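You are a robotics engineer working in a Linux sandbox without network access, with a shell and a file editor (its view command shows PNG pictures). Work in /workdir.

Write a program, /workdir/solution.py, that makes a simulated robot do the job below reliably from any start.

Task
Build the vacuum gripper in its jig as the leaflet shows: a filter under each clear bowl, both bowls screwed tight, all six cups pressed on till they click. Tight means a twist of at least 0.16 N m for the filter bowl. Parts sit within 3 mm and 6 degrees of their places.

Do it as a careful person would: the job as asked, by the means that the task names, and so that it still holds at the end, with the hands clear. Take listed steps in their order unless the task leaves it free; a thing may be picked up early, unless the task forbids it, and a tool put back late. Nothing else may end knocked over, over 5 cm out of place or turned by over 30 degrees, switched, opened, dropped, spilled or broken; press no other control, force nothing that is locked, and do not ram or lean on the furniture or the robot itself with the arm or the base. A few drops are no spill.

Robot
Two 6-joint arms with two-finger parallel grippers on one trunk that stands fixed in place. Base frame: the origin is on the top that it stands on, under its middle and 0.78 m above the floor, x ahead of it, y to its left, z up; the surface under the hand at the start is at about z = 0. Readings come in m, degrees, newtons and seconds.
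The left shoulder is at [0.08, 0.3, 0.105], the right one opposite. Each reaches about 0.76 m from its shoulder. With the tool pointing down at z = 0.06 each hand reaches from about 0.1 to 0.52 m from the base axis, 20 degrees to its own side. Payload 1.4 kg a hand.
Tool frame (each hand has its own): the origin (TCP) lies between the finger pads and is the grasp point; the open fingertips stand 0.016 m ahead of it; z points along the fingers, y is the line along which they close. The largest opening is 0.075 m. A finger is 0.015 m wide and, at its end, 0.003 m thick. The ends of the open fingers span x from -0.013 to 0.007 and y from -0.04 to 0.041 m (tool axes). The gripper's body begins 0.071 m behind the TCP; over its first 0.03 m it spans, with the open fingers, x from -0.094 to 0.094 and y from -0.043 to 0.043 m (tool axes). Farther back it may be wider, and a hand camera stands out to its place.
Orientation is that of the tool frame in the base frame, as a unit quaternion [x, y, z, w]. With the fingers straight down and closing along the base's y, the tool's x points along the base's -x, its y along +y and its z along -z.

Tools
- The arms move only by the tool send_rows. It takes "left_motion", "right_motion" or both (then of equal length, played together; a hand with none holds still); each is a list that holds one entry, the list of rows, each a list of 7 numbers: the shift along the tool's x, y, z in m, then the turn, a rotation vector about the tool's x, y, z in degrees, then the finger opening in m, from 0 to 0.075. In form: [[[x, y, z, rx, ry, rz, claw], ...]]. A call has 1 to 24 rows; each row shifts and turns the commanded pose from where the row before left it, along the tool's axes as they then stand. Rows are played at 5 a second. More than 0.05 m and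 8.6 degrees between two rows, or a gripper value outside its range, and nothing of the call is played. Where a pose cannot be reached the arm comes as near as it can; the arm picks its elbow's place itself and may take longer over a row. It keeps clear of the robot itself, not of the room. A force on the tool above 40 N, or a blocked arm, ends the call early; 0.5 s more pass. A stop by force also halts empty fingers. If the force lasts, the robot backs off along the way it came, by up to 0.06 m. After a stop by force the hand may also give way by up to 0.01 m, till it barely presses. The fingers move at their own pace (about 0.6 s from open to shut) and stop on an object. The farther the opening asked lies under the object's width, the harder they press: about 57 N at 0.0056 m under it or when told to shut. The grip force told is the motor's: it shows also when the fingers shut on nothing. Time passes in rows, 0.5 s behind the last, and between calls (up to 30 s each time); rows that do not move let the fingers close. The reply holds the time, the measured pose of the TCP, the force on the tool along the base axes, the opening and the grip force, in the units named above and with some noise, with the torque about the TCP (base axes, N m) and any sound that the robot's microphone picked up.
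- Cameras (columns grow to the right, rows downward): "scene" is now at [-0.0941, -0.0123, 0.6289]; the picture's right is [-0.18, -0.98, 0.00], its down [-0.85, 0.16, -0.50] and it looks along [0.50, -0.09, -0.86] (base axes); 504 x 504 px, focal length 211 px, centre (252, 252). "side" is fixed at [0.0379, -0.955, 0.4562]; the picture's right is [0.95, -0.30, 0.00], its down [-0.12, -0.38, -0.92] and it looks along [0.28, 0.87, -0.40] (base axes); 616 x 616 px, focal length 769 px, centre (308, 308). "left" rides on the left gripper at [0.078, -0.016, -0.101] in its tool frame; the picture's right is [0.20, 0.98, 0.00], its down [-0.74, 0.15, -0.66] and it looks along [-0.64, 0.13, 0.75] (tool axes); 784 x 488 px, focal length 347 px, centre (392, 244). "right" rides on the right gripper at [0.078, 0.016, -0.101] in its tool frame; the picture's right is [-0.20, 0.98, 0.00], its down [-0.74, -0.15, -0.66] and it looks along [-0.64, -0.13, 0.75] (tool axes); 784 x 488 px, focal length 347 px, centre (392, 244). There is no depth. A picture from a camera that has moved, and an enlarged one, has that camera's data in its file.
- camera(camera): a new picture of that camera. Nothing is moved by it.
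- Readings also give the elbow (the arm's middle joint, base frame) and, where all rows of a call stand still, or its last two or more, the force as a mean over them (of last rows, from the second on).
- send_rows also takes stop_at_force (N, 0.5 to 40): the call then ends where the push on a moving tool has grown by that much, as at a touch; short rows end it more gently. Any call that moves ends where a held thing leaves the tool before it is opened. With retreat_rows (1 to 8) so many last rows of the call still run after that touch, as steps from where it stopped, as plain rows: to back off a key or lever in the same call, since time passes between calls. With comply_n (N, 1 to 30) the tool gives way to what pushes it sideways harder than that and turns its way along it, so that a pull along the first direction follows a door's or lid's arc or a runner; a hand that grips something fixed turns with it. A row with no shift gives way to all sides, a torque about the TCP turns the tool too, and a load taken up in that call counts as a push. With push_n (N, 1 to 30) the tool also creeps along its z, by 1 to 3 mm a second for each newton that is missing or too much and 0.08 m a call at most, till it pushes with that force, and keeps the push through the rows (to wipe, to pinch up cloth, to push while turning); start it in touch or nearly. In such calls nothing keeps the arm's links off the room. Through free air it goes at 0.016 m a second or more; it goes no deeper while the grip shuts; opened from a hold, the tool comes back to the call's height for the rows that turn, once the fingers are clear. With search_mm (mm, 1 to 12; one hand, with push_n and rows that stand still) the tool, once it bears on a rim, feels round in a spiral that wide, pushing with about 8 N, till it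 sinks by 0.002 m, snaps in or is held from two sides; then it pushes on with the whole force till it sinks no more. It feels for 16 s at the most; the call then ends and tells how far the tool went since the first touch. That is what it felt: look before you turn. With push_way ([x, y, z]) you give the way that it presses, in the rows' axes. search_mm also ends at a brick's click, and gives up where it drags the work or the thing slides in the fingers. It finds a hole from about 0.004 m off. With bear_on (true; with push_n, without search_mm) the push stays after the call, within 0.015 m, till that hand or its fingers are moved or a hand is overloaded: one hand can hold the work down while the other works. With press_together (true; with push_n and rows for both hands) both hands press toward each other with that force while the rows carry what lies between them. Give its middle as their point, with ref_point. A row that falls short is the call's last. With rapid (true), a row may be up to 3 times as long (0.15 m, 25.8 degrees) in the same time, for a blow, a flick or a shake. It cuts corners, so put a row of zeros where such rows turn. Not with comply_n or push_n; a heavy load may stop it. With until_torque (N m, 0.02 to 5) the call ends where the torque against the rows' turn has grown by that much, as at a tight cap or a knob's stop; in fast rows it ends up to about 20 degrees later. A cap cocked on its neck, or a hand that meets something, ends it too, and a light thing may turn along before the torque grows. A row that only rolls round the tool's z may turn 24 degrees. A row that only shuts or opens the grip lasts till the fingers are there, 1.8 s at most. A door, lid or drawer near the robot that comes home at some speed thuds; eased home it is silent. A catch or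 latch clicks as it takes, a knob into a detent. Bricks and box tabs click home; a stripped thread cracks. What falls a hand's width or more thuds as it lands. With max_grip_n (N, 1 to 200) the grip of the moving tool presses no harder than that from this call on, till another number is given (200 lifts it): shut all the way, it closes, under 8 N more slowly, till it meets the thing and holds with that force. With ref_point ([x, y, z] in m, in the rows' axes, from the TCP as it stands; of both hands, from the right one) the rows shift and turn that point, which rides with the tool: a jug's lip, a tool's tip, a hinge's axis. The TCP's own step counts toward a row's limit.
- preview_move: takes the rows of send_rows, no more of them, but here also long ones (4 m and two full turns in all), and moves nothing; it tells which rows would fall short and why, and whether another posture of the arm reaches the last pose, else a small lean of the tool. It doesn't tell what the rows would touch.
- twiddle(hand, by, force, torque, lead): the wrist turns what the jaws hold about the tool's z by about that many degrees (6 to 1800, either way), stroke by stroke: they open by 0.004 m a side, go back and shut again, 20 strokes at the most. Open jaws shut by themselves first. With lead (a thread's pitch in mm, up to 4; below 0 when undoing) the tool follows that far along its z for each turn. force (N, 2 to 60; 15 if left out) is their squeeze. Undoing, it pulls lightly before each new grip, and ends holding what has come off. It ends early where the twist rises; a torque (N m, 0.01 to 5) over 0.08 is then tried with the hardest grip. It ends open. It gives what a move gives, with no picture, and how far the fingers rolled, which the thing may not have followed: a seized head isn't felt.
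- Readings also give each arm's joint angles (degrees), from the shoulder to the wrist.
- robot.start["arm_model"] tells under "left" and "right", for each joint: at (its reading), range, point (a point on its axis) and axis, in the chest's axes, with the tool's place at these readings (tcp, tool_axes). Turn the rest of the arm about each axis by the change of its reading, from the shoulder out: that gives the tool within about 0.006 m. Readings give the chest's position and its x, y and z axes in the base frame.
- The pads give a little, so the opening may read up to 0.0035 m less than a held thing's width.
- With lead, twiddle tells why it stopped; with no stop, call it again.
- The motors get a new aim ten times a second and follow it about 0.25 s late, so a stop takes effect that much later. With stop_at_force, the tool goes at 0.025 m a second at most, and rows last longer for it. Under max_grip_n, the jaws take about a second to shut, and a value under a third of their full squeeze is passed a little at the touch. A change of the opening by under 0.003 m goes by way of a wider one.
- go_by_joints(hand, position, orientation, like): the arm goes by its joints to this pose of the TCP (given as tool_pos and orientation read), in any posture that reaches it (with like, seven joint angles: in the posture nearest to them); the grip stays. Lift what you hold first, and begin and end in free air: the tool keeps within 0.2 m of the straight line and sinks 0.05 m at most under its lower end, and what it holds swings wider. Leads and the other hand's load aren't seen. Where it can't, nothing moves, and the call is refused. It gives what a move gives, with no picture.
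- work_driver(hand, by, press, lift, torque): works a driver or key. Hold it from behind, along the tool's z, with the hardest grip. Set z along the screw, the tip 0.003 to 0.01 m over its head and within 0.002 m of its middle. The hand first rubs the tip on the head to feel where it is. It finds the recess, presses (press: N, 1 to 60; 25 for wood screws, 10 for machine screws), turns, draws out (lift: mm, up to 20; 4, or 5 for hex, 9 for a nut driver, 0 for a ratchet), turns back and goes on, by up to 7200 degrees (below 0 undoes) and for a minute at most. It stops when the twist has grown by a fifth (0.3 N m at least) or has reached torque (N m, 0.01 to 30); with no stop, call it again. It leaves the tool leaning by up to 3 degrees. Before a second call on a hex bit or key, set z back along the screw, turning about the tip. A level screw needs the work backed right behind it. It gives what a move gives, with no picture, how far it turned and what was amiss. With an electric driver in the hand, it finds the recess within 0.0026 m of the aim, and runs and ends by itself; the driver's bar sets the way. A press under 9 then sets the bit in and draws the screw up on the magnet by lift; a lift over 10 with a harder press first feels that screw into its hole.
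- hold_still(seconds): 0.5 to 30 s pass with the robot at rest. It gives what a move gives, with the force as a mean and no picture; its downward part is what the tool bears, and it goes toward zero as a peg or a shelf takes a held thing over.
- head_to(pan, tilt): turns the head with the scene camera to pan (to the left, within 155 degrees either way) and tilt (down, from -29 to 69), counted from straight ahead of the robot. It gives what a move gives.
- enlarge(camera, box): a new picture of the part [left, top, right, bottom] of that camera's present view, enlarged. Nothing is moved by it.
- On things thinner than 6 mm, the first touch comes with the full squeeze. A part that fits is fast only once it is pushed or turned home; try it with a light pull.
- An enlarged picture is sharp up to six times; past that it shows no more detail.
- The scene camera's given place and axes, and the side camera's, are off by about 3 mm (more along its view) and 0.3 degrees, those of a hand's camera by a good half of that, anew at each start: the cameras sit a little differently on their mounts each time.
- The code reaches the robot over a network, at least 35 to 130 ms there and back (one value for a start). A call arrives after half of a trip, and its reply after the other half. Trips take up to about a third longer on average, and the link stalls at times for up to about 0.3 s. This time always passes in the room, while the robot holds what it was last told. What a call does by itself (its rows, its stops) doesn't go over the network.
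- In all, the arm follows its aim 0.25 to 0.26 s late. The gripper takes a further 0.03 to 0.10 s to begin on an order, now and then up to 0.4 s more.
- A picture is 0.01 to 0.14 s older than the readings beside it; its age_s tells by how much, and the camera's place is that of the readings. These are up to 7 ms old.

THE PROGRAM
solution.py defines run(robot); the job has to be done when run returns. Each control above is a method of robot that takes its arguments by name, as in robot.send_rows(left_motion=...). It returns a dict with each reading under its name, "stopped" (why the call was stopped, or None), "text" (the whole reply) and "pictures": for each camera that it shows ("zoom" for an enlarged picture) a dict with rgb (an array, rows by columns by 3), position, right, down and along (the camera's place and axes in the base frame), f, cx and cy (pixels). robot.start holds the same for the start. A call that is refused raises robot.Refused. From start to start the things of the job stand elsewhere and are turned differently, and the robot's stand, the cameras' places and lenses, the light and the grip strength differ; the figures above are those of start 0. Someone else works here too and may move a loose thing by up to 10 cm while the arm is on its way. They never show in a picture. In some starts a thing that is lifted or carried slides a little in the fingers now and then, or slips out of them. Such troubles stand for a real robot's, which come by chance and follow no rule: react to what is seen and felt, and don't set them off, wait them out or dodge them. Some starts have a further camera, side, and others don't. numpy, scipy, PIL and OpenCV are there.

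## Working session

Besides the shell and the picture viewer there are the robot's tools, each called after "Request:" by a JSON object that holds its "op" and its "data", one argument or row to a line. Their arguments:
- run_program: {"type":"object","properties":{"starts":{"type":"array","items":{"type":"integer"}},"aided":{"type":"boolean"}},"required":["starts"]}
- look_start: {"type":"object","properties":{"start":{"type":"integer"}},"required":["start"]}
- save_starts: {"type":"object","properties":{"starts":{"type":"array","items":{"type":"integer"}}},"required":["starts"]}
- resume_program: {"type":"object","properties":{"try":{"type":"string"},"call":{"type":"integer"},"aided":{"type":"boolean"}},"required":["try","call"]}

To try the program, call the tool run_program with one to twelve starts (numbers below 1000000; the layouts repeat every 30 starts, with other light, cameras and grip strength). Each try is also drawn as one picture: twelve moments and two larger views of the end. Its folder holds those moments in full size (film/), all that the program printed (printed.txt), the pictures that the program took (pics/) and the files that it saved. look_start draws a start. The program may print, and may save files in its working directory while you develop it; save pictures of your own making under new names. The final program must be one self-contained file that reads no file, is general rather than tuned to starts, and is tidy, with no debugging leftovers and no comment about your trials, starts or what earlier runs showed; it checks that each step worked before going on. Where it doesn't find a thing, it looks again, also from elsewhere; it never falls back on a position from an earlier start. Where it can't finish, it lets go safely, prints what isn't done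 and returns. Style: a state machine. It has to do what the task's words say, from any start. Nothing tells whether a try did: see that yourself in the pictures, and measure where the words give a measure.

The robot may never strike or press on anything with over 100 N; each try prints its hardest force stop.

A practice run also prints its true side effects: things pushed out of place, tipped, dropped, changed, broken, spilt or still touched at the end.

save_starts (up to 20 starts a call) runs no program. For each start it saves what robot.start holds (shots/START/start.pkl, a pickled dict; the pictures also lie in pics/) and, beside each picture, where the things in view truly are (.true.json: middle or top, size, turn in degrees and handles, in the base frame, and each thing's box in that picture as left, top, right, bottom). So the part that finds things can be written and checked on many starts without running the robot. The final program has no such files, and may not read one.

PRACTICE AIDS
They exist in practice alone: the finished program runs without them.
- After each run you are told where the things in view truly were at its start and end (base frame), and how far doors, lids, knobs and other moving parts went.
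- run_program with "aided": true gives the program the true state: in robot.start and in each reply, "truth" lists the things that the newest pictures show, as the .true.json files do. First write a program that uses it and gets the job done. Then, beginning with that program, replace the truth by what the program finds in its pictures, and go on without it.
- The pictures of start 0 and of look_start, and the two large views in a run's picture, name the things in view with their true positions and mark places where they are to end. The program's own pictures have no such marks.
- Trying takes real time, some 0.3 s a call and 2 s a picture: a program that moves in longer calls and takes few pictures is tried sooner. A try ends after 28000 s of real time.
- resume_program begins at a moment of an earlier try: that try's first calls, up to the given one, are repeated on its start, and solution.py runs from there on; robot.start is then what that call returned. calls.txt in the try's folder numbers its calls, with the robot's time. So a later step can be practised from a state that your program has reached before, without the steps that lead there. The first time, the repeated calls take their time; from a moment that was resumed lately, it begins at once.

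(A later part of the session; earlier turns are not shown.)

```bash
cd /workdir && cat s/e_arm.py s/f_bench.py
```

```text
# ---------------------------------------------------------------- moving an arm

OPEN = 0.075
FRICTION = np.array([0.15, 0.6, 0.45, 0.25, 0.25, 0.25]) * DEG    # how far each joint trails its command
STIFFNESS = np.array([80.0, 80.0, 80.0, 20.0, 10.0, 10.0])    # N m a radian
FOLDED = np.array([0, -30, 105, 85, 90, 0]) * DEG
PARKED = np.array([-140, 22, 80, 65, 90, 0]) * DEG
SHOULDER = np.array([0.0, -1, 0, 0, 0, 0])    # the joint move that lifts the hand

# The hand as balls (x, y, z, radius) in the tool's frame. A finger is given from its inner face.
FINGER = np.array([(x, r, z, r) for z, back, r, count in
                   ((14.5, -8, 1.5, 3), (9, -13, 2.2, 4), (2, -20, 3, 4), (-6, -28, 3.7, 4),
                    (-15, -37, 4.7, 4), (-26, -48, 6, 4), (-39, -72, 8, 5), (-54, -94, 10, 5))
                   for x in np.linspace(5 - r, back + r, count)]) * MM
FINGER_FRONT = FINGER[:, 0] + FINGER[:, 3] > 0.004
BODY = np.array([(x, y, -78, 18) for x in (-9, -33, -56, -80) for y in (-29, 0, 29)] + [(-44, 0, z, 36) for z in (-115, -150, -185)]
                + [(55, 0, -122, 21), (20, 0, -122, 21)]) * MM


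class Trouble(Exception):
    """A step did not work out."""


class Unseen(Trouble):
    """A camera did not make out what it looked for."""


class Arm:
    """One arm with its gripper and camera. Its poses are true ones, as far as its linkage has learnt."""

    def __init__(self, robot, side):
        start = robot.start
        self.robot, self.side, self.camera = robot, side, Camera(robot, side)
        self.link = Linkage(start['arm_model'][side], frame(turn(turn_of(np.array(start['chest axes']).T)), start['chest position']))
        self.sounds, self.sights, self.parked = '', 0, False
        self.opening, self.load, self.midplanes = OPEN, None, []
        self.aim, self.bearing = None, np.zeros(6)
        self.note(start)
        self.eye = frame(self.pose[:3, :3].T @ self.camera.lens.pose[:3, :3], [0.0776, 0.016 if side == 'right' else -0.016, -0.1008])

    @property
    def pose(self):
        return self.link.pose(self.q)

    @property
    def held(self):
        """The load, in the base frame."""
        return Part(self.load.kind, self.pose @ self.load.pose)

    @property
    def clicked(self):
        return 'snap' in self.sounds

    @property
    def point(self):
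        """The point that has to be accurate, in the tool's frame: the load's foot, or else the tool's origin."""
        return self.load.pose[:3, 3] if self.load else np.zeros(3)

    @property
    def midplane(self):
        """Where along the tool's y the fingers meet, as its camera sees it."""
        return np.median(self.midplanes) if self.midplanes else 0.0

    def note(self, reply):
        """Takes the readings. The joint angles are sharpened by the tool's pose, which is read more finely."""
        place, quaternion, angles, self.width, self.moment = (
            np.array(reply[f'{self.side}_{name}']) for name in ('tool_pos', 'orientation', 'joint angles', 'gripper_width', 'moment'))
        q, weight = angles[JOINTS] * DEG, np.repeat([7.5, 0.6], 3)
        T, J = self.link.jacobian(q, False)
        J, miss = J * weight[:, None], gap(T, frame(Rotation.from_quat(quaternion).as_matrix(), place)) * weight
        self.q = q + np.linalg.solve(J.T @ J + np.eye(6), J.T @ miss)
        self.sounds += ' '.join(line for line in reply.get('text', '').splitlines() if line.startswith('heard'))
        DEV.note(self, reply)

    def anchor(self):
        """Sets the command to where the arm is: a stop leaves it unknown, and many rows let it wander."""
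        self.aim, self.bearing = self.q, np.zeros(6)
        T = self.link.pose(self.q, False)
        try:
            self.note(self.robot.go_by_joints(hand=self.side, position=T[:3, 3].tolist(), like=(np.insert(self.q, 2, 0) / DEG).tolist(),
                                              orientation=Rotation.from_matrix(T[:3, :3]).as_quat().tolist()))
        except self.robot.Refused as refusal:
            print(f'The {self.side} arm goes on from its readings: {refusal}')

    def drive(self, path, pause=1, pace=0.035, **limits):
        """Runs the command through these joint angles. Returns whether a limit on the torque ended it."""
        if self.aim is None:
            self.anchor()
        stops, self.parked = [self.aim], False
        for goal in path:
            poses = self.link.pose(np.linspace(stops[-1], goal, 9), False)
            steps = gap(poses[:-1], poses[1:])
            count = int(8 * max(norm(steps[:, :3]).max() / pace, norm(steps[:, 3:]).max() / (8 * DEG))) + 1
            stops += list(np.linspace(stops[-1], goal, count + 1)[1:])
        poses = self.link.pose(np.array(stops + stops[-1:] * pause), False)
        steps = inv(poses[:-1]) @ poses[1:]
        rows = np.c_[steps[:, :3, 3], turn_of(steps[:, :3, :3]) / DEG, np.full(len(steps), self.opening)].round(8).tolist()
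        self.aim = None
        for first in range(0, len(rows), 24):
            reply = self.robot.send_rows(**{f'{self.side}_motion': [rows[first:first + 24]]}, **limits)
            self.note(reply)
            if 'torque grew' in (reply['stopped'] or ''):
                return True
            if reply['stopped']:
                raise Trouble(f'the {self.side} arm was stopped: {reply["stopped"]}')
        self.aim = stops[-1]
        return False

    def follow(self, poses, push=0.0, **limits):
        """Runs the tool through poses, leading each joint by its friction and bearing down with push newtons."""
        if self.aim is None:
            self.anchor()
        q, lag, path = self.q, np.clip(0.75 * (self.aim - self.q - self.bearing), -3 * FRICTION, 3 * FRICTION), []
        for pose in poses:
            goal, reached = self.link.solve(pose, q, 0.5 * DEG)
            if not reached:
                raise Trouble(f'a pose is out of the {self.side} arm\'s reach')
            lead = 0.8 * FRICTION * np.tanh((goal - q) / (0.15 * DEG))
            q, lag = goal, np.where(lead > 0, np.maximum(lag, lead), np.minimum(lag, lead))
            self.bearing = -push * np.r_[UP, cross(pose[:3, :3] @ self.point, UP)] @ self.link.jacobian(q)[1] / STIFFNESS
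            path.append(q + lag + self.bearing)
        return self.drive(path, **limits)

    def move(self, goal, push=0.0):
        """Goes straight to the goal."""
        here = self.pose
        way = gap(here, goal)
        count = int(max(norm(way[:3]) / 0.006, norm(way[3:]) / (6 * DEG))) + 1
        steps = np.arange(1, count + 1)[:, None] / count * way
        self.follow(frame(turn(steps[:, 3:]) @ here[:3, :3], here[:3, 3] + steps[:, :3]), push)

    def settle(self, goal, tolerance):
        """Corrects till the point is that close, sideways, to where the goal puts it. The joints stick and slip, so it may take a few goes."""
        for attempt in range(8):
            miss = carry(goal, self.point) - carry(self.pose, self.point)
            if norm(miss * [1, 1, 0.4]) < tolerance * (1 + attempt / 6) and norm(gap(self.pose, goal)[3:]) < 1 * DEG:
                break
            self.move(goal)
        DEV.log('settle', attempt, miss / MM)

    def rise(self, height):
        """Goes up: straight as far as the arm reaches, and the rest of the way from the shoulder."""
        steps = np.linspace(0, height, 9)
        reached = self.link.solve(shifted(self.pose, steps[:, None] * UP), self.q, 1 * DEG)[1]
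        straight = steps[np.cumprod(reached) > 0].max(initial=0)
        if straight:
            self.move(shifted(self.pose, straight * UP))
        if straight < height:
            self.drive([self.q + SHOULDER * (height - straight) / 0.35])

    def stow(self):
        """Folds the arm, so that it sweeps little room, and swings it to the back."""
        self.drive([np.r_[self.q[0], FOLDED[1:]], np.r_[PARKED[0], FOLDED[1:]], PARKED], pace=0.045)
        self.parked = True

    def unstow(self):
        self.drive([np.r_[PARKED[0], FOLDED[1:]], FOLDED], pace=0.045)

    def fingers(self, opening):
        self.opening = opening
        self.drive([], pause=3)

    def grips(self, kind):
        return 1.5 * kind.radius < self.width < 2 * kind.radius + 0.003

    def placing(self, pose):
        """The tool's pose that gives the load this foot and axis with the least turning."""
        held = self.held
        return frame(swing(held.axis, pose[:3, 2]) @ held.pose[:3, :3], pose[:3, 3]) @ inv(self.load.pose)

    def finger_balls(self, opening):
        return [(FINGER + [0, opening / 2, 0, 0]) * [1, side, 1, 1] + [0, self.midplane, 0, 0] for side in (-1, 1)]

    def balls(self, q, opening, load=None):
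        """The centres and radii of balls that fill the forearm, the hand and its load at these joint angles."""
        balls = [*self.finger_balls(opening), BODY, np.r_[carry(self.eye, -0.012 * UP), 0.022]]
        if load:
            balls.append(np.c_[carry(load.pose, np.linspace(0.2, 0.8, 3)[:, None] * UP * load.kind.height), [load.kind.radius] * 3])
        balls, links = np.vstack(balls), self.link.links(q)
        joints = self.link.places(links)
        wrist = np.stack([joints[..., 4, :], joints[..., 3, :], (2 * joints[..., 3, :] + joints[..., 2, :]) / 3], -2)
        return np.concatenate([carry(links[..., 6, :, :] @ self.link.tool, balls[:, :3]), wrist], -2), np.r_[balls[:, 3], [0.055] * 3]

    def finger_hulls(self, pose, opening, which=slice(None)):
        corners = np.vstack([np.eye(3), -np.eye(3)])
        return [carry(pose, (balls[which, None, :3] + corners * balls[which, None, 3:]).reshape(-1, 3)) for balls in self.finger_balls(opening)]

    def sees(self, q, points, opening):
        """How well the camera would see each point from these joint angles, from 0 to 1."""
        lens = self.camera.lens
        blind = lens.shadow(self.finger_hulls(lens.pose @ inv(self.eye), opening))
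        points = carry(inv(self.link.pose(q) @ self.eye), points)
        uv = lens.pixels(points)
        return (lens.shows(uv, 25) & ~lens.at(blind, uv)) * np.minimum(1, 0.19 / norm(points)) ** 2

    def look(self, centre=None, size=None, which=slice(None)):
        """A view in which the fingers, or those of their balls, are marked as in the way."""
        view = self.camera.take(self.pose @ self.eye, centre, size)
        view.hidden = view.shadow(self.finger_hulls(self.pose, float(self.width), which))
        return view


# ---------------------------------------------------------------- what is on the table

CELL = 0.006
ROOM = np.array([[0.2, -0.72, 0.0], [0.8, 0.6, 0.33]])    # the space in which other things are mapped
LEAFLET_SLOPE, TALLEST = np.tan(55 * DEG), 0.12


@dataclass(eq=False)
class Seat:
    """A place on the manifold. It is filled once its part is on it, and done once that is fast. left is the thread still to go."""
    kind: Kind
    pose: np.ndarray
    filled: bool = False
    done: bool = False
    left: float = THREAD

    @property
    def part(self):
        return Part(self.kind, self.pose)


def post(pose, radius, height):
    """A solid: the pose of its middle, its half sizes, and how far it is rounded out about its z."""
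    return pose @ frame(p=UP * height / 2), UP * height / 2, radius


def slab(pose, half_x, half_y, top):
    return pose @ frame(p=UP * (top - 0.1)), np.array([half_x, half_y, 0.1]), 0.0


class Bench:
    """The manifold with its seats, the loose parts, and everything that an arm has to keep clear of."""

    def __init__(self, pose, view, arms):
        self.pose, self.parts, self.rests = pose, [], []
        self.seats = [Seat(kind, pose @ frame(p=[x * MM, y * MM, kind.seated])) for kind in KINDS for x, y in kind.seats]
        self.landmarks = carry(pose, [[x * MM, y * MM, 0.05] for kind in (FILTER, SMALL, LARGE) for x, y in kind.seats])
        self.fixed = [slab(pose, 2, 2, 0), slab(pose, *BOARD), slab(pose, PLATE[0] + 0.008, PLATE[1] + 0.008, PLATE[2])]
        self.fixed.append((pose @ frame(p=[1.05, 1.2 + BOARD[1], 0]), np.ones(3), 0.0))    # the curtain beyond the board's left end
        self.fixed += [post(frame(p=[-0.05, 0, 0]), 0.04, 0.7)] + [post(frame(p=arm.link.points[0] * [1, 1, 0]), 0.06, 0.15) for arm in arms]
        for kind, shapes in ((FILTER, ((0.0113, 0.0484), (0.0034, 0.062))), (SMALL, ((0.0085, 0.083),)), (LARGE, ((0.0085, 0.083),))):
            self.fixed += [post(pose @ frame(p=[x * MM, y * MM, 0]), *shape) for x, y in kind.seats for shape in shapes]
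        self.fixed += [post(pose @ frame(p=[PLATE[0] + 0.01, y * MM, 0]), 0.009, PLATE[2]) for _, y in FILTER.seats]
        self.room = self.map_room(view)
        self.spots = self.floor(grid(np.arange(0.05, 0.66, 0.005), np.arange(-0.75, 0.6, 0.005)))
        self.spots = self.spots[self.free(self.spots + 0.01 * UP) > 0.004]

    def floor(self, xy):
        """The points on the table, the board or the plate at these places."""
        points = np.c_[xy, np.zeros(len(xy))]
        away = np.abs(carry(inv(self.pose), points)[:, :2])
        points[:, 2] = np.select([(away < PLATE[:2]).all(1), (away < BOARD[:2]).all(1)], [PLATE[2], BOARD[2]])
        return points

    def is_level(self, spot):
        around = self.floor(spot[:2] + grid([-0.025, 0.025], [-0.025, 0.025]))
        return (around[:, 2] == spot[2]).all() and spot[2] < PLATE[2] and self.free(spot + 0.01 * UP) > 0.04

    def rested(self, part):
        """The part set exactly as it would rest, if it is nearly so."""
        axes = np.array([UP, -UP, direction(np.arctan2(part.axis[1], part.axis[0]), part.kind.lean)])
        axis = axes[(axes @ part.axis).argmax()]
        errors = np.array([0, BOARD[2], PLATE[2]]) + rest_height(part.kind, axis) - part.centre[2]
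        error = errors[np.abs(errors).argmin()]
        if angle(axis, part.axis) > 8 * DEG:
            return part.pose
        return posed(part.kind, part.centre + UP * error * (abs(error) < 0.0045), axis)

    def map_room(self, view):
        """The distance to the other things, which are far lighter or darker than the table. Each is taken to rise
        from its foot as high as the picture allows for a thing half as deep as high; the wide white one, the leaflet, leans back."""
        xs, ys, zs = (np.arange(low, high, CELL) for low, high in ROOM.T)
        ground, shape, grey = self.floor(grid(xs, ys)), (len(xs), len(ys)), view.rgb.mean(2)
        board = np.median(view.at(grey, view.project(ground[ground[:, 2] == BOARD[2]])))
        white, black = ndimage.binary_fill_holes(ndimage.binary_closing(grey > 1.2 * board, brush(3))), grey < 0.25 * board
        white &= ~view.shadow([carry(self.pose, grid([-0.07, 0.07], [-0.14, 0.14], [0, PLATE[2]]))])
        odd = ndimage.binary_fill_holes(ndimage.binary_closing(white | black, brush(5)))
        solid = np.stack([view.at(odd, view.project(ground * [1, 1, 0] + z * UP)).reshape(shape) for z in zs], -1)
        leaflet = ndimage.binary_opening(view.at(white, view.project(ground * [1, 1, 0])).reshape(shape), brush(17))
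        leaflet = ndimage.binary_dilation(leaflet, brush(5)) & solid[..., 0]
        solid[..., 0] = leaflet | ndimage.binary_opening(solid[..., 0] & ~leaflet & (ground[:, 2] == 0).reshape(shape), brush(7))
        solid &= zs <= np.where(leaflet, LEAFLET_SLOPE * CELL * leaflet.cumsum(0), TALLEST)[..., None]
        for level in range(len(zs)):
            solid[..., level] &= leaflet | ndimage.binary_opening(solid[..., level], np.ones((level // 2 + 1, 1)))
        solid = np.logical_and.accumulate(solid, -1)
        DEV.room(view, solid)
        return ndimage.distance_transform_edt(~solid).astype(np.float32) * CELL - CELL / 2

    def free(self, points):
        """How far points are from the other things."""
        inside = np.clip(points, ROOM[0], ROOM[1] - CELL)
        return np.hypot(self.room[tuple(np.moveaxis(np.round((inside - ROOM[0]) / CELL).astype(int), -1, 0))].clip(0), norm(points - inside))

    def clearances(self, centres, radii, without=None):
        """For each set of balls, how far it is from each thing that matters."""
        centres = centres.astype(np.float32)
        low, high = centres.min((0, 1)), centres.max((0, 1))
        things = [thing for thing in self.parts + [seat for seat in self.seats if seat.filled] if thing is not without]
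        found = [(self.free(centres) - radii).min(-1)]
        for pose, half, rounding in self.fixed + [post(thing.pose, thing.kind.radius, thing.kind.height) for thing in things]:
            if norm(pose[:3, 3] - np.clip(pose[:3, 3], low, high)) < norm(half) + rounding + 0.06:
                x, y, z = np.moveaxis(np.abs(carry(inv(pose).astype(np.float32), centres)) - half.astype(np.float32), -1, 0)
                out = np.hypot(x.clip(0), y.clip(0)) + np.minimum(np.maximum(x, y), 0) - rounding
                found.append((np.hypot(out.clip(0), z.clip(0)) + np.minimum(np.maximum(out, z), 0) - radii).min(-1))
        return np.stack(found, -1)

    def hides(self, place, eyes):
        """Whether something stands between a part or a seat and each of these points."""
        centre = carry(place.pose, place.kind.middle)
        rays = centre + (eyes - centre)[:, None] * np.linspace(0.18, 0.8, 12)[:, None]
        return self.clearances(rays, np.full(12, 0.003), place).min(1) < 0

    def seated_hulls(self):
        return [hull for seat in self.seats if seat.filled for hull in seat.part.hulls]

    def seat_under(self, part):
        """The seat that this part stands on, if any."""
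        for seat in self.seats:
            if seat.kind is part.kind and part.axis[2] > 0.98 and norm((part.pose[:3, 3] - seat.pose[:3, 3]) * [1, 1, 0.5]) < 0.005:
                return seat
        return None

    def wanting(self, kind):
        return [seat for seat in self.seats if seat.kind is kind and not seat.filled]
```

```bash
cd /workdir && cat s/a_geo.py s/d_find.py s/z_dev.py
```

```text
"""Builds the vacuum gripper in its jig: two filters, two bowls screwed tight, six cups clicked on.

The head camera finds the manifold and the loose parts. Each arm learns its true geometry from its own
camera's views of the manifold. Every part is measured before it is gripped and again in the fingers,
and every step is checked by sight, sound or feel. The state machine is the class Job, at the end.
"""
import heapq
from contextlib import suppress
from dataclasses import dataclass
from functools import cache

import cv2
import numpy as np
from scipy import ndimage
from scipy.spatial.transform import Rotation

MM = 0.001
DEG = np.pi / 180
UP = np.array([0.0, 0.0, 1.0])
RANDOM = np.random.default_rng(0)


# ---------------------------------------------------------------- frames (all of these work on stacks too)

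def turn(v):
    v = np.asarray(v, float)
    return Rotation.from_rotvec(v.reshape(-1, 3)).as_matrix().reshape(v.shape[:-1] + (3, 3))


def turn_of(R):
    return Rotation.from_matrix(R.reshape(-1, 3, 3)).as_rotvec().reshape(R.shape[:-1])


def frame(R=np.eye(3), p=(0, 0, 0)):
    T = np.zeros(np.broadcast_shapes(np.shape(R)[:-2], np.shape(p)[:-1]) + (4, 4))
    T[..., :3, :3], T[..., :3, 3], T[..., 3, 3] = R, p, 1
    return T


def inv(T):
    R = T[..., :3, :3].swapaxes(-1, -2)
    return frame(R, -(R @ T[..., :3, 3:])[..., 0])


def carry(T, points):
    points = np.asarray(points)
    return points @ T[..., :3, :3].swapaxes(-1, -2) + (T[..., :3, 3] if points.ndim == 1 else T[..., None, :3, 3])


def shifted(T, d):
    return frame(T[..., :3, :3], T[..., :3, 3] + d)


def gap(A, B):
    """The shift and the turn, in the outer axes, that bring frame A to frame B."""
    return np.concatenate([B[..., :3, 3] - A[..., :3, 3], turn_of(B[..., :3, :3] @ A[..., :3, :3].swapaxes(-1, -2))], -1)


def norm(v):
    return np.linalg.norm(v, axis=-1)


def unit(v):
    return v / np.maximum(norm(v), 1e-12)[..., None]


def cross(a, b):
    return a[..., [1, 2, 0]] * b[..., [2, 0, 1]] - a[..., [2, 0, 1]] * b[..., [1, 2, 0]]


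def angle(a, b):
    return np.arctan2(norm(cross(a, b)), (a * b).sum(-1))


def swing(a, b):
    """The smallest turn that takes direction a to direction b."""
    return turn(unit(cross(a, b + [1e-9, 0, 0])) * angle(a, b)[..., None])


def direction(heading, rise):
    heading, rise = np.broadcast_arrays(heading, rise)
    return np.stack([np.cos(heading) * np.cos(rise), np.sin(heading) * np.cos(rise), np.sin(rise)], -1)


def attitude(yaw, pitch):
    """The tool pointing down with its camera looking towards yaw; pitch swings the fingers that way."""
    x, z = -direction(yaw, pitch), direction(yaw, np.subtract(pitch, np.pi / 2))
    return np.stack([x, cross(z, x), z], -1)


def grid(*ranges):
    return np.stack(np.meshgrid(*ranges, indexing='ij'), -1).reshape(-1, len(ranges))


# ---------------------------------------------------------------- finding parts

SURE = 0.45


@dataclass(eq=False)
class Part:
    kind: Kind
    pose: np.ndarray
    score: float = 1.0

    @property
    def centre(self):
        return carry(self.pose, self.kind.middle)

    @property
    def axis(self):
        return self.pose[:3, 2]

    @property
    def hulls(self):
        return hulls(self.kind.pieces, self.pose)


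def posed(kind, centre, axis, aside=None):
    """A part's frame, with its y level or else as near to aside as can be."""
    aside = cross(UP, axis) + [0, 1e-9, 0] if aside is None else aside
    ahead = unit(cross(aside, axis))
    return frame(np.stack([ahead, cross(axis, ahead), axis], -1), centre - axis * kind.height / 2)


def rest_height(kind, axis):
    """How high the part's middle lies over what it rests on."""
    corners = np.vstack([piece.corners for piece in kind.pieces])
    rim = np.unique(np.c_[norm(corners[:, :2]), corners[:, 2] - kind.height / 2].round(5), axis=0)
    return (norm(axis[..., :2])[..., None] * rim[:, 0] - axis[..., 2:] * rim[:, 1]).max(-1)


def rest_axes(kind, headings):
    """The ways a part can rest: upright, on its head, or on its side."""
    lying = direction(np.arange(headings) * 2 * np.pi / headings, kind.lean)
    return np.vstack([UP, lying[:headings // 2]] if kind is FILTER else [UP, -UP, lying])


@cache
def silhouettes(kind, count=48):
    """Edge points about the part's middle, with their tangents, as seen from each 5 degrees off its axis."""
    camera = View(dict(rgb=np.zeros((360, 360, 3)), right=[1, 0, 0], down=[0, 1, 0], along=UP, position=[0, 0, 0], f=1000, cx=180, cy=180))
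    table = []
    for slant in np.arange(37) * 5 * DEG:
        R = turn([0, slant - np.pi, 0])
        line = outline(kind.pieces, camera, inv(frame(R, kind.middle - 0.2 * R[:, 2])))
        picks = np.linspace(0, len(line.points) - 1, count).astype(int)
        table.append([line.points[picks] - kind.middle, line.tangents[picks]])
    return np.array(table, np.float32)


class Scanner:
    """Rates how well a picture shows parts at many poses at once."""
    WAYS, SPREADS = 12, np.array([0, 1, 2, 4, 7, 11, 16, 24])

    def __init__(self, view):
        self.view = view
        self.hidden = view.hidden.copy()
        self.tints = {colour: tint(view.rgb, colour) for colour in ('blue', 'red', 'brass')}
        self.grey = np.log((view.rgb.mean(2) + 10) / (np.median(view.rgb) + 10))
        light = np.log(cv2.GaussianBlur(view.rgb, (0, 0), 0.6) + 25)
        gx, gy = cv2.Sobel(light, -1, 1, 0) / 8, cv2.Sobel(light, -1, 0, 1) / 8
        double = (gx * gx - gy * gy).mean(2), (2 * gx * gy).mean(2)
        power, way = np.hypot(*double), np.arctan2(*double[::-1])
        crest = np.sqrt(power / (cv2.dilate(power, np.ones((5, 5))) + 1e-9))
        self.strength = power / (power + 0.025 ** 2) * crest
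        ways = [(255 * self.strength * np.maximum(np.cos(way - 2 * np.pi * i / self.WAYS), 0) ** 3).astype(np.uint8) for i in range(self.WAYS)]
        discs = [cv2.getStructuringElement(cv2.MORPH_ELLIPSE, (2 * r + 1,) * 2) for r in self.SPREADS]
        self.edges = np.array([[cv2.dilate(one, disc) for one in ways] for disc in discs])

    def hue(self, kind, uv):
        if kind.colour in self.tints:
            return self.view.at(self.tints[kind.colour], uv)
        return 1 - np.max([self.view.at(image, uv) for image in self.tints.values()], 0)

    def rate(self, kind, centres, axes, tolerance):
        view = self.view
        c = carry(inv(view.pose), centres).astype(np.float32)
        a = (axes @ view.pose[:3, :3]).astype(np.float32)
        aside = unit(cross(c, a) + np.float32(1e-9))
        basis = np.stack([cross(aside, a), aside, a], 1)
        shape = silhouettes(kind)[np.round(angle(a, -c) / (5 * DEG)).astype(int)] @ basis[:, None]
        points, tangents = shape[:, 0] + c[:, None], shape[:, 1]
        along = tangents[..., :2] * points[..., 2:] - points[..., :2] * tangents[..., 2:]
        way = np.round(np.arctan2(along[..., 0], -along[..., 1]) * self.WAYS / np.pi).astype(int) % self.WAYS
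        level = np.abs(self.SPREADS - tolerance * view.f / np.maximum(c[:, 2:], 0.02)).argmin(1)
        uv, inner = view.pixels(points), view.pixels(0.75 * shape[:, 0, ::3] + c[:, None])
        x, y = np.moveaxis(np.clip(uv + 0.5, 0, view.size - 1).astype(int), -1, 0)
        edges = np.where(view.shows(uv) & ~self.hidden[y, x], self.edges[level[:, None], way, y, x] / 255, 0.25).mean(1)
        hue = np.where(view.at(self.hidden, inner), 0.6, self.hue(kind, inner)).mean(1)
        return edges * np.minimum(hue / 0.75, 1)

    def refine(self, kind, centres, axes, shift, tilt, floor=None, tries=48):
        """Improves each guess by ever finer random steps. With a floor, the parts stay resting on it."""
        rows = np.arange(len(centres))
        for scale in (1, 0.7, 0.5, 0.35, 0.25, 0.15):
            steps = RANDOM.normal(size=(2, len(rows), tries, 3)) * scale
            steps[:, :, 0] = 0
            c = (centres[:, None] + steps[0] * shift).reshape(-1, 3)
            a = unit(axes[:, None] + cross(steps[1] * tilt, axes[:, None])).reshape(-1, 3)
            if floor is not None:
                c[:, 2] = np.repeat(floor, tries) + rest_height(kind, a)
            scores = self.rate(kind, c, a, 0.8 * scale * np.max(shift)).reshape(-1, tries)
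            best = rows * tries + scores.argmax(1)
            centres, axes = c[best], a[best]
        return centres, axes, self.rate(kind, centres, axes, 0.6 * MM)

    def guesses(self, kind, spots, keep=30):
        """The likeliest resting poses of that kind over these points of the floor."""
        uv = self.view.project(spots + UP * kind.radius)
        busy = cv2.dilate(cv2.blur(self.strength, (9, 9)), np.ones((25, 25)))
        spots = spots[self.view.shows(uv) & (self.hue(kind, uv) > 0.3) & (self.view.at(busy, uv) > 0.12)]
        found = []
        for axis in rest_axes(kind, 16) if len(spots) else []:
            centres = spots + UP * rest_height(kind, axis)
            scores = self.rate(kind, centres, np.tile(axis, (len(spots), 1)), 3 * MM)
            for _ in range(keep if abs(axis[2]) > 0.5 else keep // 4):
                i = scores.argmax()
                if scores[i] > 0.4:
                    found.append(np.r_[centres[i], axis, spots[i, 2]])
                scores[norm(centres - centres[i]) < 0.012] = 0
        if not found:
            return []
        found = np.array(found)
        centres, axes, scores = self.refine(kind, found[:, :3], found[:, 3:6], 2.5 * MM, [1 * DEG, 1 * DEG, 8 * DEG], found[:, 6], 24)
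        return [Part(kind, posed(kind, c, a), s) for c, a, s in zip(centres, axes, scores) if s > SURE]

    def plain(self, spots):
        """Those of the points round which the picture shows nothing but bare floor."""
        uv = self.view.project(spots[:, None] + grid(np.linspace(-0.022, 0.022, 9), np.linspace(-0.022, 0.022, 9), [0]))
        busy = self.view.at(cv2.dilate(cv2.blur(self.strength, (5, 5)), np.ones((5, 5))), uv)
        return spots[(self.view.shows(uv) & (busy < 0.3)).all(1)]

    def rate_part(self, part):
        return self.rate(part.kind, part.centre[None], part.axis[None], 0.6 * MM)[0]

    def shading(self, part):
        """How well the light and dark along its outline fit a part that has no hue, from 0 to 1."""
        view = self.view
        line = outline(part.kind.pieces, view, inv(view.pose) @ part.pose, 2.0)
        if part.kind.colour in self.tints or not len(line.uv):
            return 1.0
        step = line.normals * view.f * 0.0016 / norm(part.centre - view.pose[:3, 3])
        inner, outer = view.at(self.grey, line.uv - step), view.at(self.grey, line.uv + step)
        light = (inner > outer + 0.05) & (inner > -0.5)
        tests = dict(white=light, fold=light, hole=inner < outer - 0.15, black=inner < -0.8, clear=inner > -1.0)
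        return np.clip((np.mean([tests[colour][line.colours == colour].mean() for colour in set(line.colours)]) - 0.5) / 0.3, 0, 1)

    def parts(self, spots):
        """The parts that rest on these points of the floor; each hides what lies behind it."""
        trust = {part: (0.6 + 0.4 * self.shading(part)) * (1 if part.axis[2] > 0.9 else 0.93)
                 for kind in KINDS for part in self.guesses(kind, spots)}
        found = []
        for part in sorted(trust, key=lambda part: -part.score * trust[part]):
            part.score = self.rate_part(part) * trust[part]
            if part.score > SURE and all(norm(part.centre - other.centre) > 0.7 * (part.kind.radius + other.kind.radius) for other in found):
                found.append(part)
                self.hidden |= self.view.shadow(part.hulls)
        return found


def measure(view, part, shift, tilt):
    """The part as the view shows it, about that far from where it is thought to be. tilt is about each of the base axes."""
    kind, scanner, count = part.kind, Scanner(view), 16
    centres = part.centre + RANDOM.normal(size=(count, 3)) * shift * np.linspace(0, 1, count)[:, None]
    centres, axes, scores = scanner.refine(kind, centres, np.tile(part.axis, (count, 1)), shift / 2, tilt)
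    slack, fits = [0.005] * 3 + [0.1] * 3, []
    for start in [part.pose] + [posed(kind, centres[i], axes[i]) for i in np.argsort(-scores)[:3]]:
        for reaches in ((12, 8, 6, 4), (5, 4)):
            rough = fit(kind.pieces, view, start, slack, reaches, kind.colour, kind.middle)[0]
            pose, hits = fit(kind.pieces, view, rough, slack, (3, 2, 2), pivot=kind.middle)
            fits.append((Part(kind, pose, scanner.rate_part(Part(kind, pose))), hits))
    DEV.measured(view, part, *max(fits, key=lambda result: 0.7 * result[0].score + result[1].mean()))
    return max(fits, key=lambda result: 0.7 * result[0].score + result[1].mean())[0]


import os, time, pickle, traceback
np.set_printoptions(precision=2, suppress=True, linewidth=200)
class Dev:
    def __init__(s):
        s.on = 'runs' in os.getcwd(); s.f = open('log.txt', 'a') if s.on else None; s.n = 0; s.t = 0; s.t0 = time.time(); s.force = 0
    def log(s, *a):
        a = [round(float(x), 2) if isinstance(x, (float, np.floating)) else x for x in a]
        if s.f: print('  ', *a, file=s.f, flush=True)
        elif getattr(s, 'loud', 0): print(*a)
    def note(s, arm, r):
        s.t = r.get('time_s', s.t); s.calls = getattr(s, 'calls', 0) + 1
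        extra = [l for l in r.get('text', '').split('\n') if l and not l.startswith(('left_', 'right_', 'time_s', 'chest', 'head ', 'right joints', 'left joints'))]
        if (extra or r.get('stopped')) and s.t: s.log('!!', s.t, r.get('stopped'), extra)
    def state(s, job, st):
        if s.f: print(f'== {st.__name__} {job.arm.side} t={s.t} real={time.time() - s.t0:.0f} cpu={time.process_time():.0f}', file=s.f, flush=True)
    def draw(s, v, pieces, pose, im=None, colour=None):
        if im is None: im = (255 * (v.rgb / 255) ** 0.7 * np.where(v.hidden, 0.75, 1)[..., None]).astype(np.uint8)
        o = outline(pieces, v, inv(v.pose) @ pose)
        if len(o.uv):
            off, w = nearest_edges(v, o, 2, colour)
            for uv, g in zip(np.round(o.uv).astype(int), (w > 0) & (np.abs(off) < 1)): im[uv[1]:uv[1] + 2, uv[0]:uv[0] + 2] = (0, 255, 0) if g else (255, 0, 255)
        return im
    def save(s, name, im, v=None, **data):
        s.n += 1
        if s.on:
            cv2.imwrite(f'd{s.n:03d}_{name}.jpg', im[..., ::-1])
            if v is not None: pickle.dump(dict(rgb=cv2.imencode('.png', v.raw)[1], pose=v.pose, f=v.f, centre=v.centre, hidden=np.packbits(v.hidden), **data), open(f'd{s.n:03d}_{name}.pkl', 'wb'))
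        return f'd{s.n:03d}'
    def measured(s, v, part, found, hits):
        n = s.save('m_' + found.kind.name[:2], s.draw(v, found.kind.pieces, found.pose), v, kind=KINDS.index(part.kind), prior=part.pose, found=found.pose)
        s.log('measure', n, found.kind.name, 'score', found.score, 'hits', hits.mean(), 'moved', (found.centre - part.centre) / MM, 'axis', angle(found.axis, part.axis) / DEG)
    def room(s, v, solid):
        h = solid.sum(-1)[::-1, ::-1]; s.save('room', cv2.resize(cv2.applyColorMap((h * 4.5).astype(np.uint8), cv2.COLORMAP_JET), None, fx=3, fy=3), v); s.solid = solid
    def located(s, v, pose, hits):
        s.log('located', s.save('loc', s.draw(v, MANIFOLD, pose, colour='brass'), v, found=pose), pose[:3, 3] / MM, turn_of(pose[:3, :3]) / DEG, hits.sum(), hits.mean())
    def scanned(s, v, found):
        im = s.draw(v, [], np.eye(4))
        for p in found: s.draw(v, p.kind.pieces, p.pose, im)
        s.log('scan', s.save('scan', im, v), ' '.join(f'{p.kind.name[0]}{p.score:.2f}' for p in found))
    def surveyed(s, job):
        for p in job.bench.parts: s.log('part', p.kind.name, p.score, p.centre / MM, p.axis)
        s.log('rests', len(job.bench.rests))
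    def chosen(s, t):
        s.log('chosen', t.part.kind.name, t.arm.side, 'cost', t.cost, 'grip', round(t.grip[0] / DEG), t.grip[1] / MM, t.part.centre / MM, '->', type(t.place).__name__, t.place.pose[:3, 3] / MM, t.place.pose[:3, 2])
    def sighted(s, job, v, pose, hits):
        a = job.arm; e = gap(a.pose, job.bench.pose @ inv(pose) @ a.pose)
        s.log('sight', s.save('sight', s.draw(v, MANIFOLD, pose, colour='brass'), v, prior=job.bench.pose, found=pose, tool=a.pose), e[:3] / MM, e[3:] / DEG, hits.sum(), hits.mean())
DEV = Dev()
_init = View.__init__
def _view_init(self, picture, pose=None):
    _init(self, picture, pose); self.raw = np.asarray(picture['rgb'])[..., :3].astype(np.uint8)
    self.given = frame(turn(turn_of(np.array([picture['right'], picture['down'], picture['along']], float).T)), picture['position'])
View.__init__ = _view_init
_print = print
def print(*a, **k):
    _print(*a, **k)
    if 'file' not in k and DEV.f: _print('PRINT', *a, file=DEV.f, flush=True)
```

```bash
cd /workdir && cp solution_final_c.py solution.py; for s in 121 125 129 131 152 156; do echo == $s; wc -l runs/028_start$s/log.txt; done; head -c 9000 runs/028_start125/log.txt; ls runs/028_start125 | head -30
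```

```text
== 121
983 runs/028_start121/log.txt
== 125
554 runs/028_start125/log.txt
== 129
675 runs/028_start129/log.txt
== 131
910 runs/028_start131/log.txt
== 152
462 runs/028_start152/log.txt
== 156
1024 runs/028_start156/log.txt
== locate left t=0.0 real=0 cpu=1
   located d001 [ 317.6  -118.8    -0.01] [ 0.   -0.   -0.05] 334 0.72
== survey left t=18.9 real=11 cpu=1
   scan d003 l0.76 l0.76 l0.75 s0.73
   scan d004 b0.77 l0.76 f0.73 s0.72 s0.71 f0.60 l0.46
   scan d005 l0.75 s0.74 f0.72 f0.65 b0.61
   scan d006 b0.49
   part bowl 0.77 [209.04  27.15  31.  ] [0. 0. 1.]
   part large cup 0.76 [377.64 147.32  26.  ] [0. 0. 1.]
   part large cup 0.76 [279.82 190.74  26.  ] [0. 0. 1.]
   part large cup 0.75 [ 546.59 -266.91   17.  ] [0. 0. 1.]
   part large cup 0.75 [377.81 226.74  26.  ] [0. 0. 1.]
   part small cup 0.74 [ 479.03 -205.04   17.  ] [0. 0. 1.]
   part small cup 0.73 [332.16 152.76  26.  ] [0. 0. 1.]
   part filter 0.73 [ 444.4  -149.97   14.  ] [0. 0. 1.]
   part filter 0.65 [ 421.73 -185.88   23.  ] [0. 0. 1.]
   part bowl 0.61 [ 522.88 -368.2    22.  ] [0. 0. 1.]
   rests 27
== calibrate left t=18.9 real=27 cpu=9
   travel 1 39 39
   lag [ 0.05  0.75 -0.59 -0.2   0.04 -0.25]
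   sight d007 [ 5.29  1.84 -2.71] [ 3.06 -1.77 -3.83] 320 0.59
   travel 2 32 41
   lag [-0.17  0.57 -0.   -0.14 -0.08  0.16]
   sight d008 [ 0.41 -0.53  0.78] [ 0.42  0.13 -0.25] 353 0.63
   travel 8 36 41
   lag [ 0.28  0.86 -0.98  0.58  0.51  0.35]
   sight d009 [ 1.04  2.08 -1.12] [0.03 0.44 0.07] 333 0.63
   travel 0 41 41
   lag [ 0.1   0.46 -0.18  0.35 -0.37 -0.49]
   sight d010 [-0.2   0.03 -0.15] [0.04 0.01 0.13] 361 0.73
   travel 1 100 100
   lag [-0.1  -0.19  0.41  0.08 -0.22 -0.09]
   travel 0 39 39
   lag [ 0.01  0.78 -0.66 -0.06 -0.48  0.06]
   sight d011 [ 7.49 -3.18 -3.92] [-2.85  0.87 -0.02] 222 0.41
   travel 8 34 49
   lag [ 0.28 -0.28  0.27 -0.08  0.39 -0.16]
   sight d012 [-0.39  1.06 -2.64] [-0.63 -0.04 -0.17] 192 0.53
   travel 10 37 50
   lag [ 0.05  0.38 -0.04 -0.16 -0.25  0.17]
   sight d013 [ 0.59 -1.95  1.25] [ 0.08 -0.3   0.33] 217 0.46
   travel 2 38 38
   lag [ 0.16  0.66 -0.24 -0.07  0.26  0.  ]
   sight d014 [-0.87 -0.71  1.83] [-0.12 -0.06  0.01] 91 0.33
== _head_choose right t=98.8 real=70 cpu=12
   chosen small cup right cost 36.4 grip -40 11.5 [ 479.03 -205.04   17.  ] -> Part [240.   266.98  19.74] [-0.   -1.    0.05]
== fetch right t=98.8 real=83 cpu=23
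   travel 10 21 37
   lag [-0.04  0.53 -0.23 -0.12 -0.47  0.32]
   measure d015 small cup score 0.93 hits 0.9 moved [-2.66 -1.95 -0.18] axis 6.12
PRINT fetch: no room for the right hand at the small cup's place
== recover right t=119.3 real=95 cpu=24
== survey right t=125.3 real=97 cpu=25
   travel 0 48 48
   lag [ 1.3  -0.21  0.23  0.41  0.87  0.63]
   scan d016 l0.79 l0.76 l0.75 s0.74
   scan d017 s0.79 b0.73 l0.73 f0.70 s0.68 f0.60 l0.48
   scan d018 l0.77 s0.74 f0.74 f0.65 b0.59
   scan d019 b0.48
   part large cup 0.79 [279.38 191.07  26.  ] [0. 0. 1.]
   part small cup 0.79 [ 479.94 -205.04   17.  ] [0. 0. 1.]
   part large cup 0.77 [ 546.84 -267.16   17.  ] [0. 0. 1.]
   part large cup 0.76 [377.22 147.01  26.  ] [0. 0. 1.]
   part large cup 0.75 [377.52 226.96  26.  ] [0. 0. 1.]
   part small cup 0.74 [332.38 152.66  26.  ] [0. 0. 1.]
   part filter 0.74 [ 436.6  -147.27   23.  ] [0. 0. 1.]
   part bowl 0.73 [209.91  27.29  31.  ] [0. 0. 1.]
   part filter 0.65 [ 421.89 -185.55   23.  ] [0. 0. 1.]
   part bowl 0.59 [ 521.93 -368.27   22.  ] [0. 0. 1.]
   rests 28
== _head_choose right t=136.7 real=117 cpu=32
   chosen small cup right cost 38.57 grip -40 11.5 [ 479.94 -205.04   17.  ] -> Part [240.   266.98  19.74] [-0.   -1.    0.05]
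== fetch right t=162.4 real=140 cpu=44
   travel 0 25 25
   lag [-0.1   1.02 -1.06  0.18 -0.56  0.35]
   measure d020 small cup score 0.92 hits 0.9 moved [-1.75 -3.72  0.19] axis 0.73
   settle 1 [0.87 0.23 1.5 ]
   settle 1 [ 0.12 -0.14 -0.44]
== set_down right t=175.7 real=147 cpu=45
   travel 19 28 55
   lag [-0.01  0.52 -0.37  0.08  0.27 -0.27]
   measure d021 small cup score 0.78 hits 0.85 moved [ 1.17  4.71 -1.1 ] axis 1.99
   settle 1 [-0.03  1.31 -1.09]
   lower [ 0.24 -0.54 11.65] [  0.28 -57.23] [ 0.15  1.21  0.51 -2.45 -0.5  -0.83]
   lower [ 0.37  1.14 11.16] [ -0.02 -57.24] [ 0.65  1.17 -0.6   0.6   0.94  0.54]
   lower [-0.49 -0.65  8.8 ] [  0.03 -57.21] [ 0.73  0.99 -0.7   0.34  1.38 -0.95]
   lower [-0.18 -0.38  8.5 ] [ -0.01 -57.22] [-0.22  1.16  0.34 -1.7  -0.2   0.1 ]
   lower [ 0.41 -0.41  8.56] [ -0.   -57.22] [ 0.38  1.96  0.96 -0.06  1.13  0.02]
   lower [-0.39  0.9   7.91] [  0.01 -57.24] [-0.37  2.62  0.94  4.49  1.66  0.24]
   lower [0.65 1.08 8.76] [  0.09 -57.25] [ 0.25  1.35 -0.84  2.87  1.12 -0.3 ]
   lower [-1.18  1.37  8.06] [  0.19 -57.24] [-0.31  1.99 -0.3   5.87  2.1  -0.24]
   lower [-0.14  0.84  7.05] [  0.04 -57.23] [-0.45  2.42  0.53  7.91  3.15 -0.61]
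   lower [-0.04  1.37  8.11] [  0.11 -57.24] [-0.27  1.08  0.48  3.65  1.84 -0.61]
   lower [-0.93  1.47  7.86] [  0.13 -57.24] [-0.65  1.79  1.28  5.53  2.58 -0.65]
   lower [0.44 0.84 7.2 ] [  0.   -57.24] [-0.06  2.39  1.84  7.43  3.67 -0.77]
PRINT set_down: the small cup met something on the way down
== recover right t=199.2 real=167 cpu=46
   measure d022 small cup score 0.72 hits 0.85 moved [ 0.08 -0.15  0.47] axis 1.61
== set_down right t=201.2 real=171 cpu=46
   travel 9 22 34
   lag [ 0.04  0.64 -0.67  0.31  0.58 -0.26]
   measure d023 small cup score 0.71 hits 0.97 moved [-0.07 -0.92  2.54] axis 2.66
   settle 1 [-0.19  0.72  0.88]
   lower [-0.65  0.45  9.12] [-0.06 -0.05] [-0.7   0.75  0.61 -0.62 -0.6   0.12]
   lower [-0.43 -0.07  8.08] [-0.08 -0.12] [-1.1   0.78  0.72 -1.12 -0.76 -1.25]
   lower [0.16 0.24 7.02] [-0.11 -0.1 ] [-0.93  0.83  0.73 -1.14 -0.99 -1.25]
   lower [-0.18  0.38  7.  ] [-0.13 -0.15] [-1.15  1.05  0.66 -1.28 -1.22 -0.91]
   lower [-0.31  0.45  6.72] [-0.08 -0.14] [-1.37  1.5   1.23 -1.46 -4.49 -0.99]
   lower [0.01 0.37 6.32] [-0.23 -0.17] [-1.49  2.25  0.8   0.48 -8.26  0.38]
PRINT set_down: the small cup met something on the way down
== recover right t=217.4 real=184 cpu=47
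   measure d024 small cup score 0.71 hits 0.97 moved [-0.1  -0.07  0.11] axis 0.41
== set_down right t=219.3 real=186 cpu=48
   travel 0 23 23
   lag [ 0.   -0.83 -0.72  0.4  -0.05  0.27]
   measure d025 small cup score 0.71 hits 0.98 moved [ 0.01 -0.01 -0.02] axis 0.06
   settle 1 [ 0.64  0.1  -0.1 ]
   lower [-0.1   0.07  9.87] [ 0.03 -0.2 ] [-0.79  0.59  0.66 -0.84 -0.53 -1.25]
   lower [-0.28  0.43  8.38] [ 0.03 -0.15] [-0.78  0.93  0.49 -0.39  0.39 -0.97]
   lower [0.06 0.27 7.63] [ 0.04 -0.08] [-0.46  0.86  1.08 -1.68  0.46 -0.9 ]
   lower [-0.45  0.97  7.16] [ 0.02 -0.24] [-0.29  0.97  1.08 -1.42  0.51  0.2 ]
   lower [0.15 0.82 7.28] [-0.2  -0.33] [-0.62  1.03  1.02 -1.08 -0.33 -0.81]
   lower [-0.64  0.95  6.82] [-0.18 -0.25] [-1.5   1.51  1.21  0.75 -4.6  -0.72]
   lower [-0.08  0.61  6.47] [-0.08 -0.22] [-1.42  1.94  1.78 -0.6  -7.83 -1.04]
PRINT set_down: the small cup met something on the way down
== recover right t=232.1 real=197 cpu=49
   measure d026 small cup score 0.74 hits 0.98 moved [ 0.05  0.16 -0.08] axis 0.58
== set_down right t=233.9 real=201 cpu=50
   travel 0 23 23
   lag [-0.22  0.63 -0.44  0.24 -0.12  0.3 ]
   measure d027 small cup score 0.74 hits 0.99 moved [-0.   -0.1   0.05] axis 0.3
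   settle 1 [-0.18  0.32 -1.38]
   lower [-0.7  -0.08 10.09] [0.03 0.17] [-0.56  0.76 -0.39 -0.96 -0.49 -0.28]
   lower [-0.77  1.03  9.96] [-0.02 -0.15] [-1.24  0.64  1.65 -2.24  0.07 -1.01]
   lower [-1.26 -0.86  6.43] [0.05 0.12] [-1.83  0.98  0.77 -1.23 -3.08 -1.39]
   lower [-0.48 -1.05  6.7 ] [-0.05  0.15] [-1.76  1.19  0.37 -2.83 -0.11 -1.42]
   lower [-0.58 -0.88  6.33] [0.   0.12] [-1.73  1.78  0.68 -3.94 -3.68 -1.39]
   lower [-0.55 -0.8   6.07] [-0.18  0.18] [-2.12  2.38  0.59 -3.97 -7.71 -0.9 ]
PRINT set_down: the small cup met something on the way down
== recover right t=246.3 real=212 cpu=51
   measure d028 small cup score 0.73 hits 0.99 moved [-0.05  0.01  0.01] axis 0.17
== set_down right t=248.1 real=215 cpu=52
   travel 0 22 22
   lag [-0.13 -0.51 -0.89  0.59 -0.2   0.29]
   measure d029 small cup score 0.73 hits 0.99 moved [ 0.02  0.02 -0.02] axis 0.11
   settle 1 [ 0.28 -0.42 -0.54]
   lower [ 0.32  0.   10.73] [-0.02 -0.07] [-0.43  0.8   0.9  -1.02 -0.47 -0.52]
   lower [-0.14  0.14 10.67] [-0.02 -0.08] [ 0.04  1.    1.09 -1.98 -0.39  0.14]
   lower [-0.65 -0.7   6.65] [0.34 0.06] [ 0.07  1.24  0.6  -0.97 -2.28 -0.02]
   lower [-0.28 -0.19  6.78] [-0.01 -0.09] [-0.05  1.23  0.67 -1.76  0.79  0.14]
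   lower [-0.78  0.01  6.5 ] [-0.   -0.07] [-0.84  1.86  0.81 -2.21 -2.65 -0.28]
   lower [-0.31 -0.08  6.06] [-0.09 -0.07] [-1.06  2.27  1.36 -2.65 -6.39 -1.06]
   lower [-0.02 -0.16  6.54] [-0.18 -0.05] [-1.12  1.37  0.65 -2.94 -1.04 -1.1 ]
   lower [-0.33 -0.05  6.19] [-0.22 -0.05] [-1.56  1.87  0.86 -3.13 -4.9  -1.21]
   lower [-0.07 -0.03  5.89] [-0.18 -0.04] [-1.6   2.3   1.19 -3.23 -8.46 -1.14]
PRINT set_down: the small cup met something on the way down
== recover right t=262.8 real=228 cpu=53
   measure d030 small cup score 0.75 hits 0.99 moved [ 0.02  0.05 -0.03] axis 0.2
== set_down right t=264.6 real=232 cpu=54
   tcalls.txt
d001_loc.jpg
d001_loc.pkl
d002_room.jpg
d002_room.pkl
d003_scan.jpg
d003_scan.pkl
d004_scan.jpg
d004_scan.pkl
d005_scan.jpg
d005_scan.pkl
d006_scan.jpg
d006_scan.pkl
d007_sight.jpg
d007_sight.pkl
d008_sight.jpg
d008_sight.pkl
d009_sight.jpg
d009_sight.pkl
d010_sight.jpg
d010_sight.pkl
d011_sight.jpg
d011_sight.pkl
d012_sight.jpg
d012_sight.pkl
d013_sight.jpg
d013_sight.pkl
d014_sight.jpg
d014_sight.pkl
d015_m_sm.jpg
```

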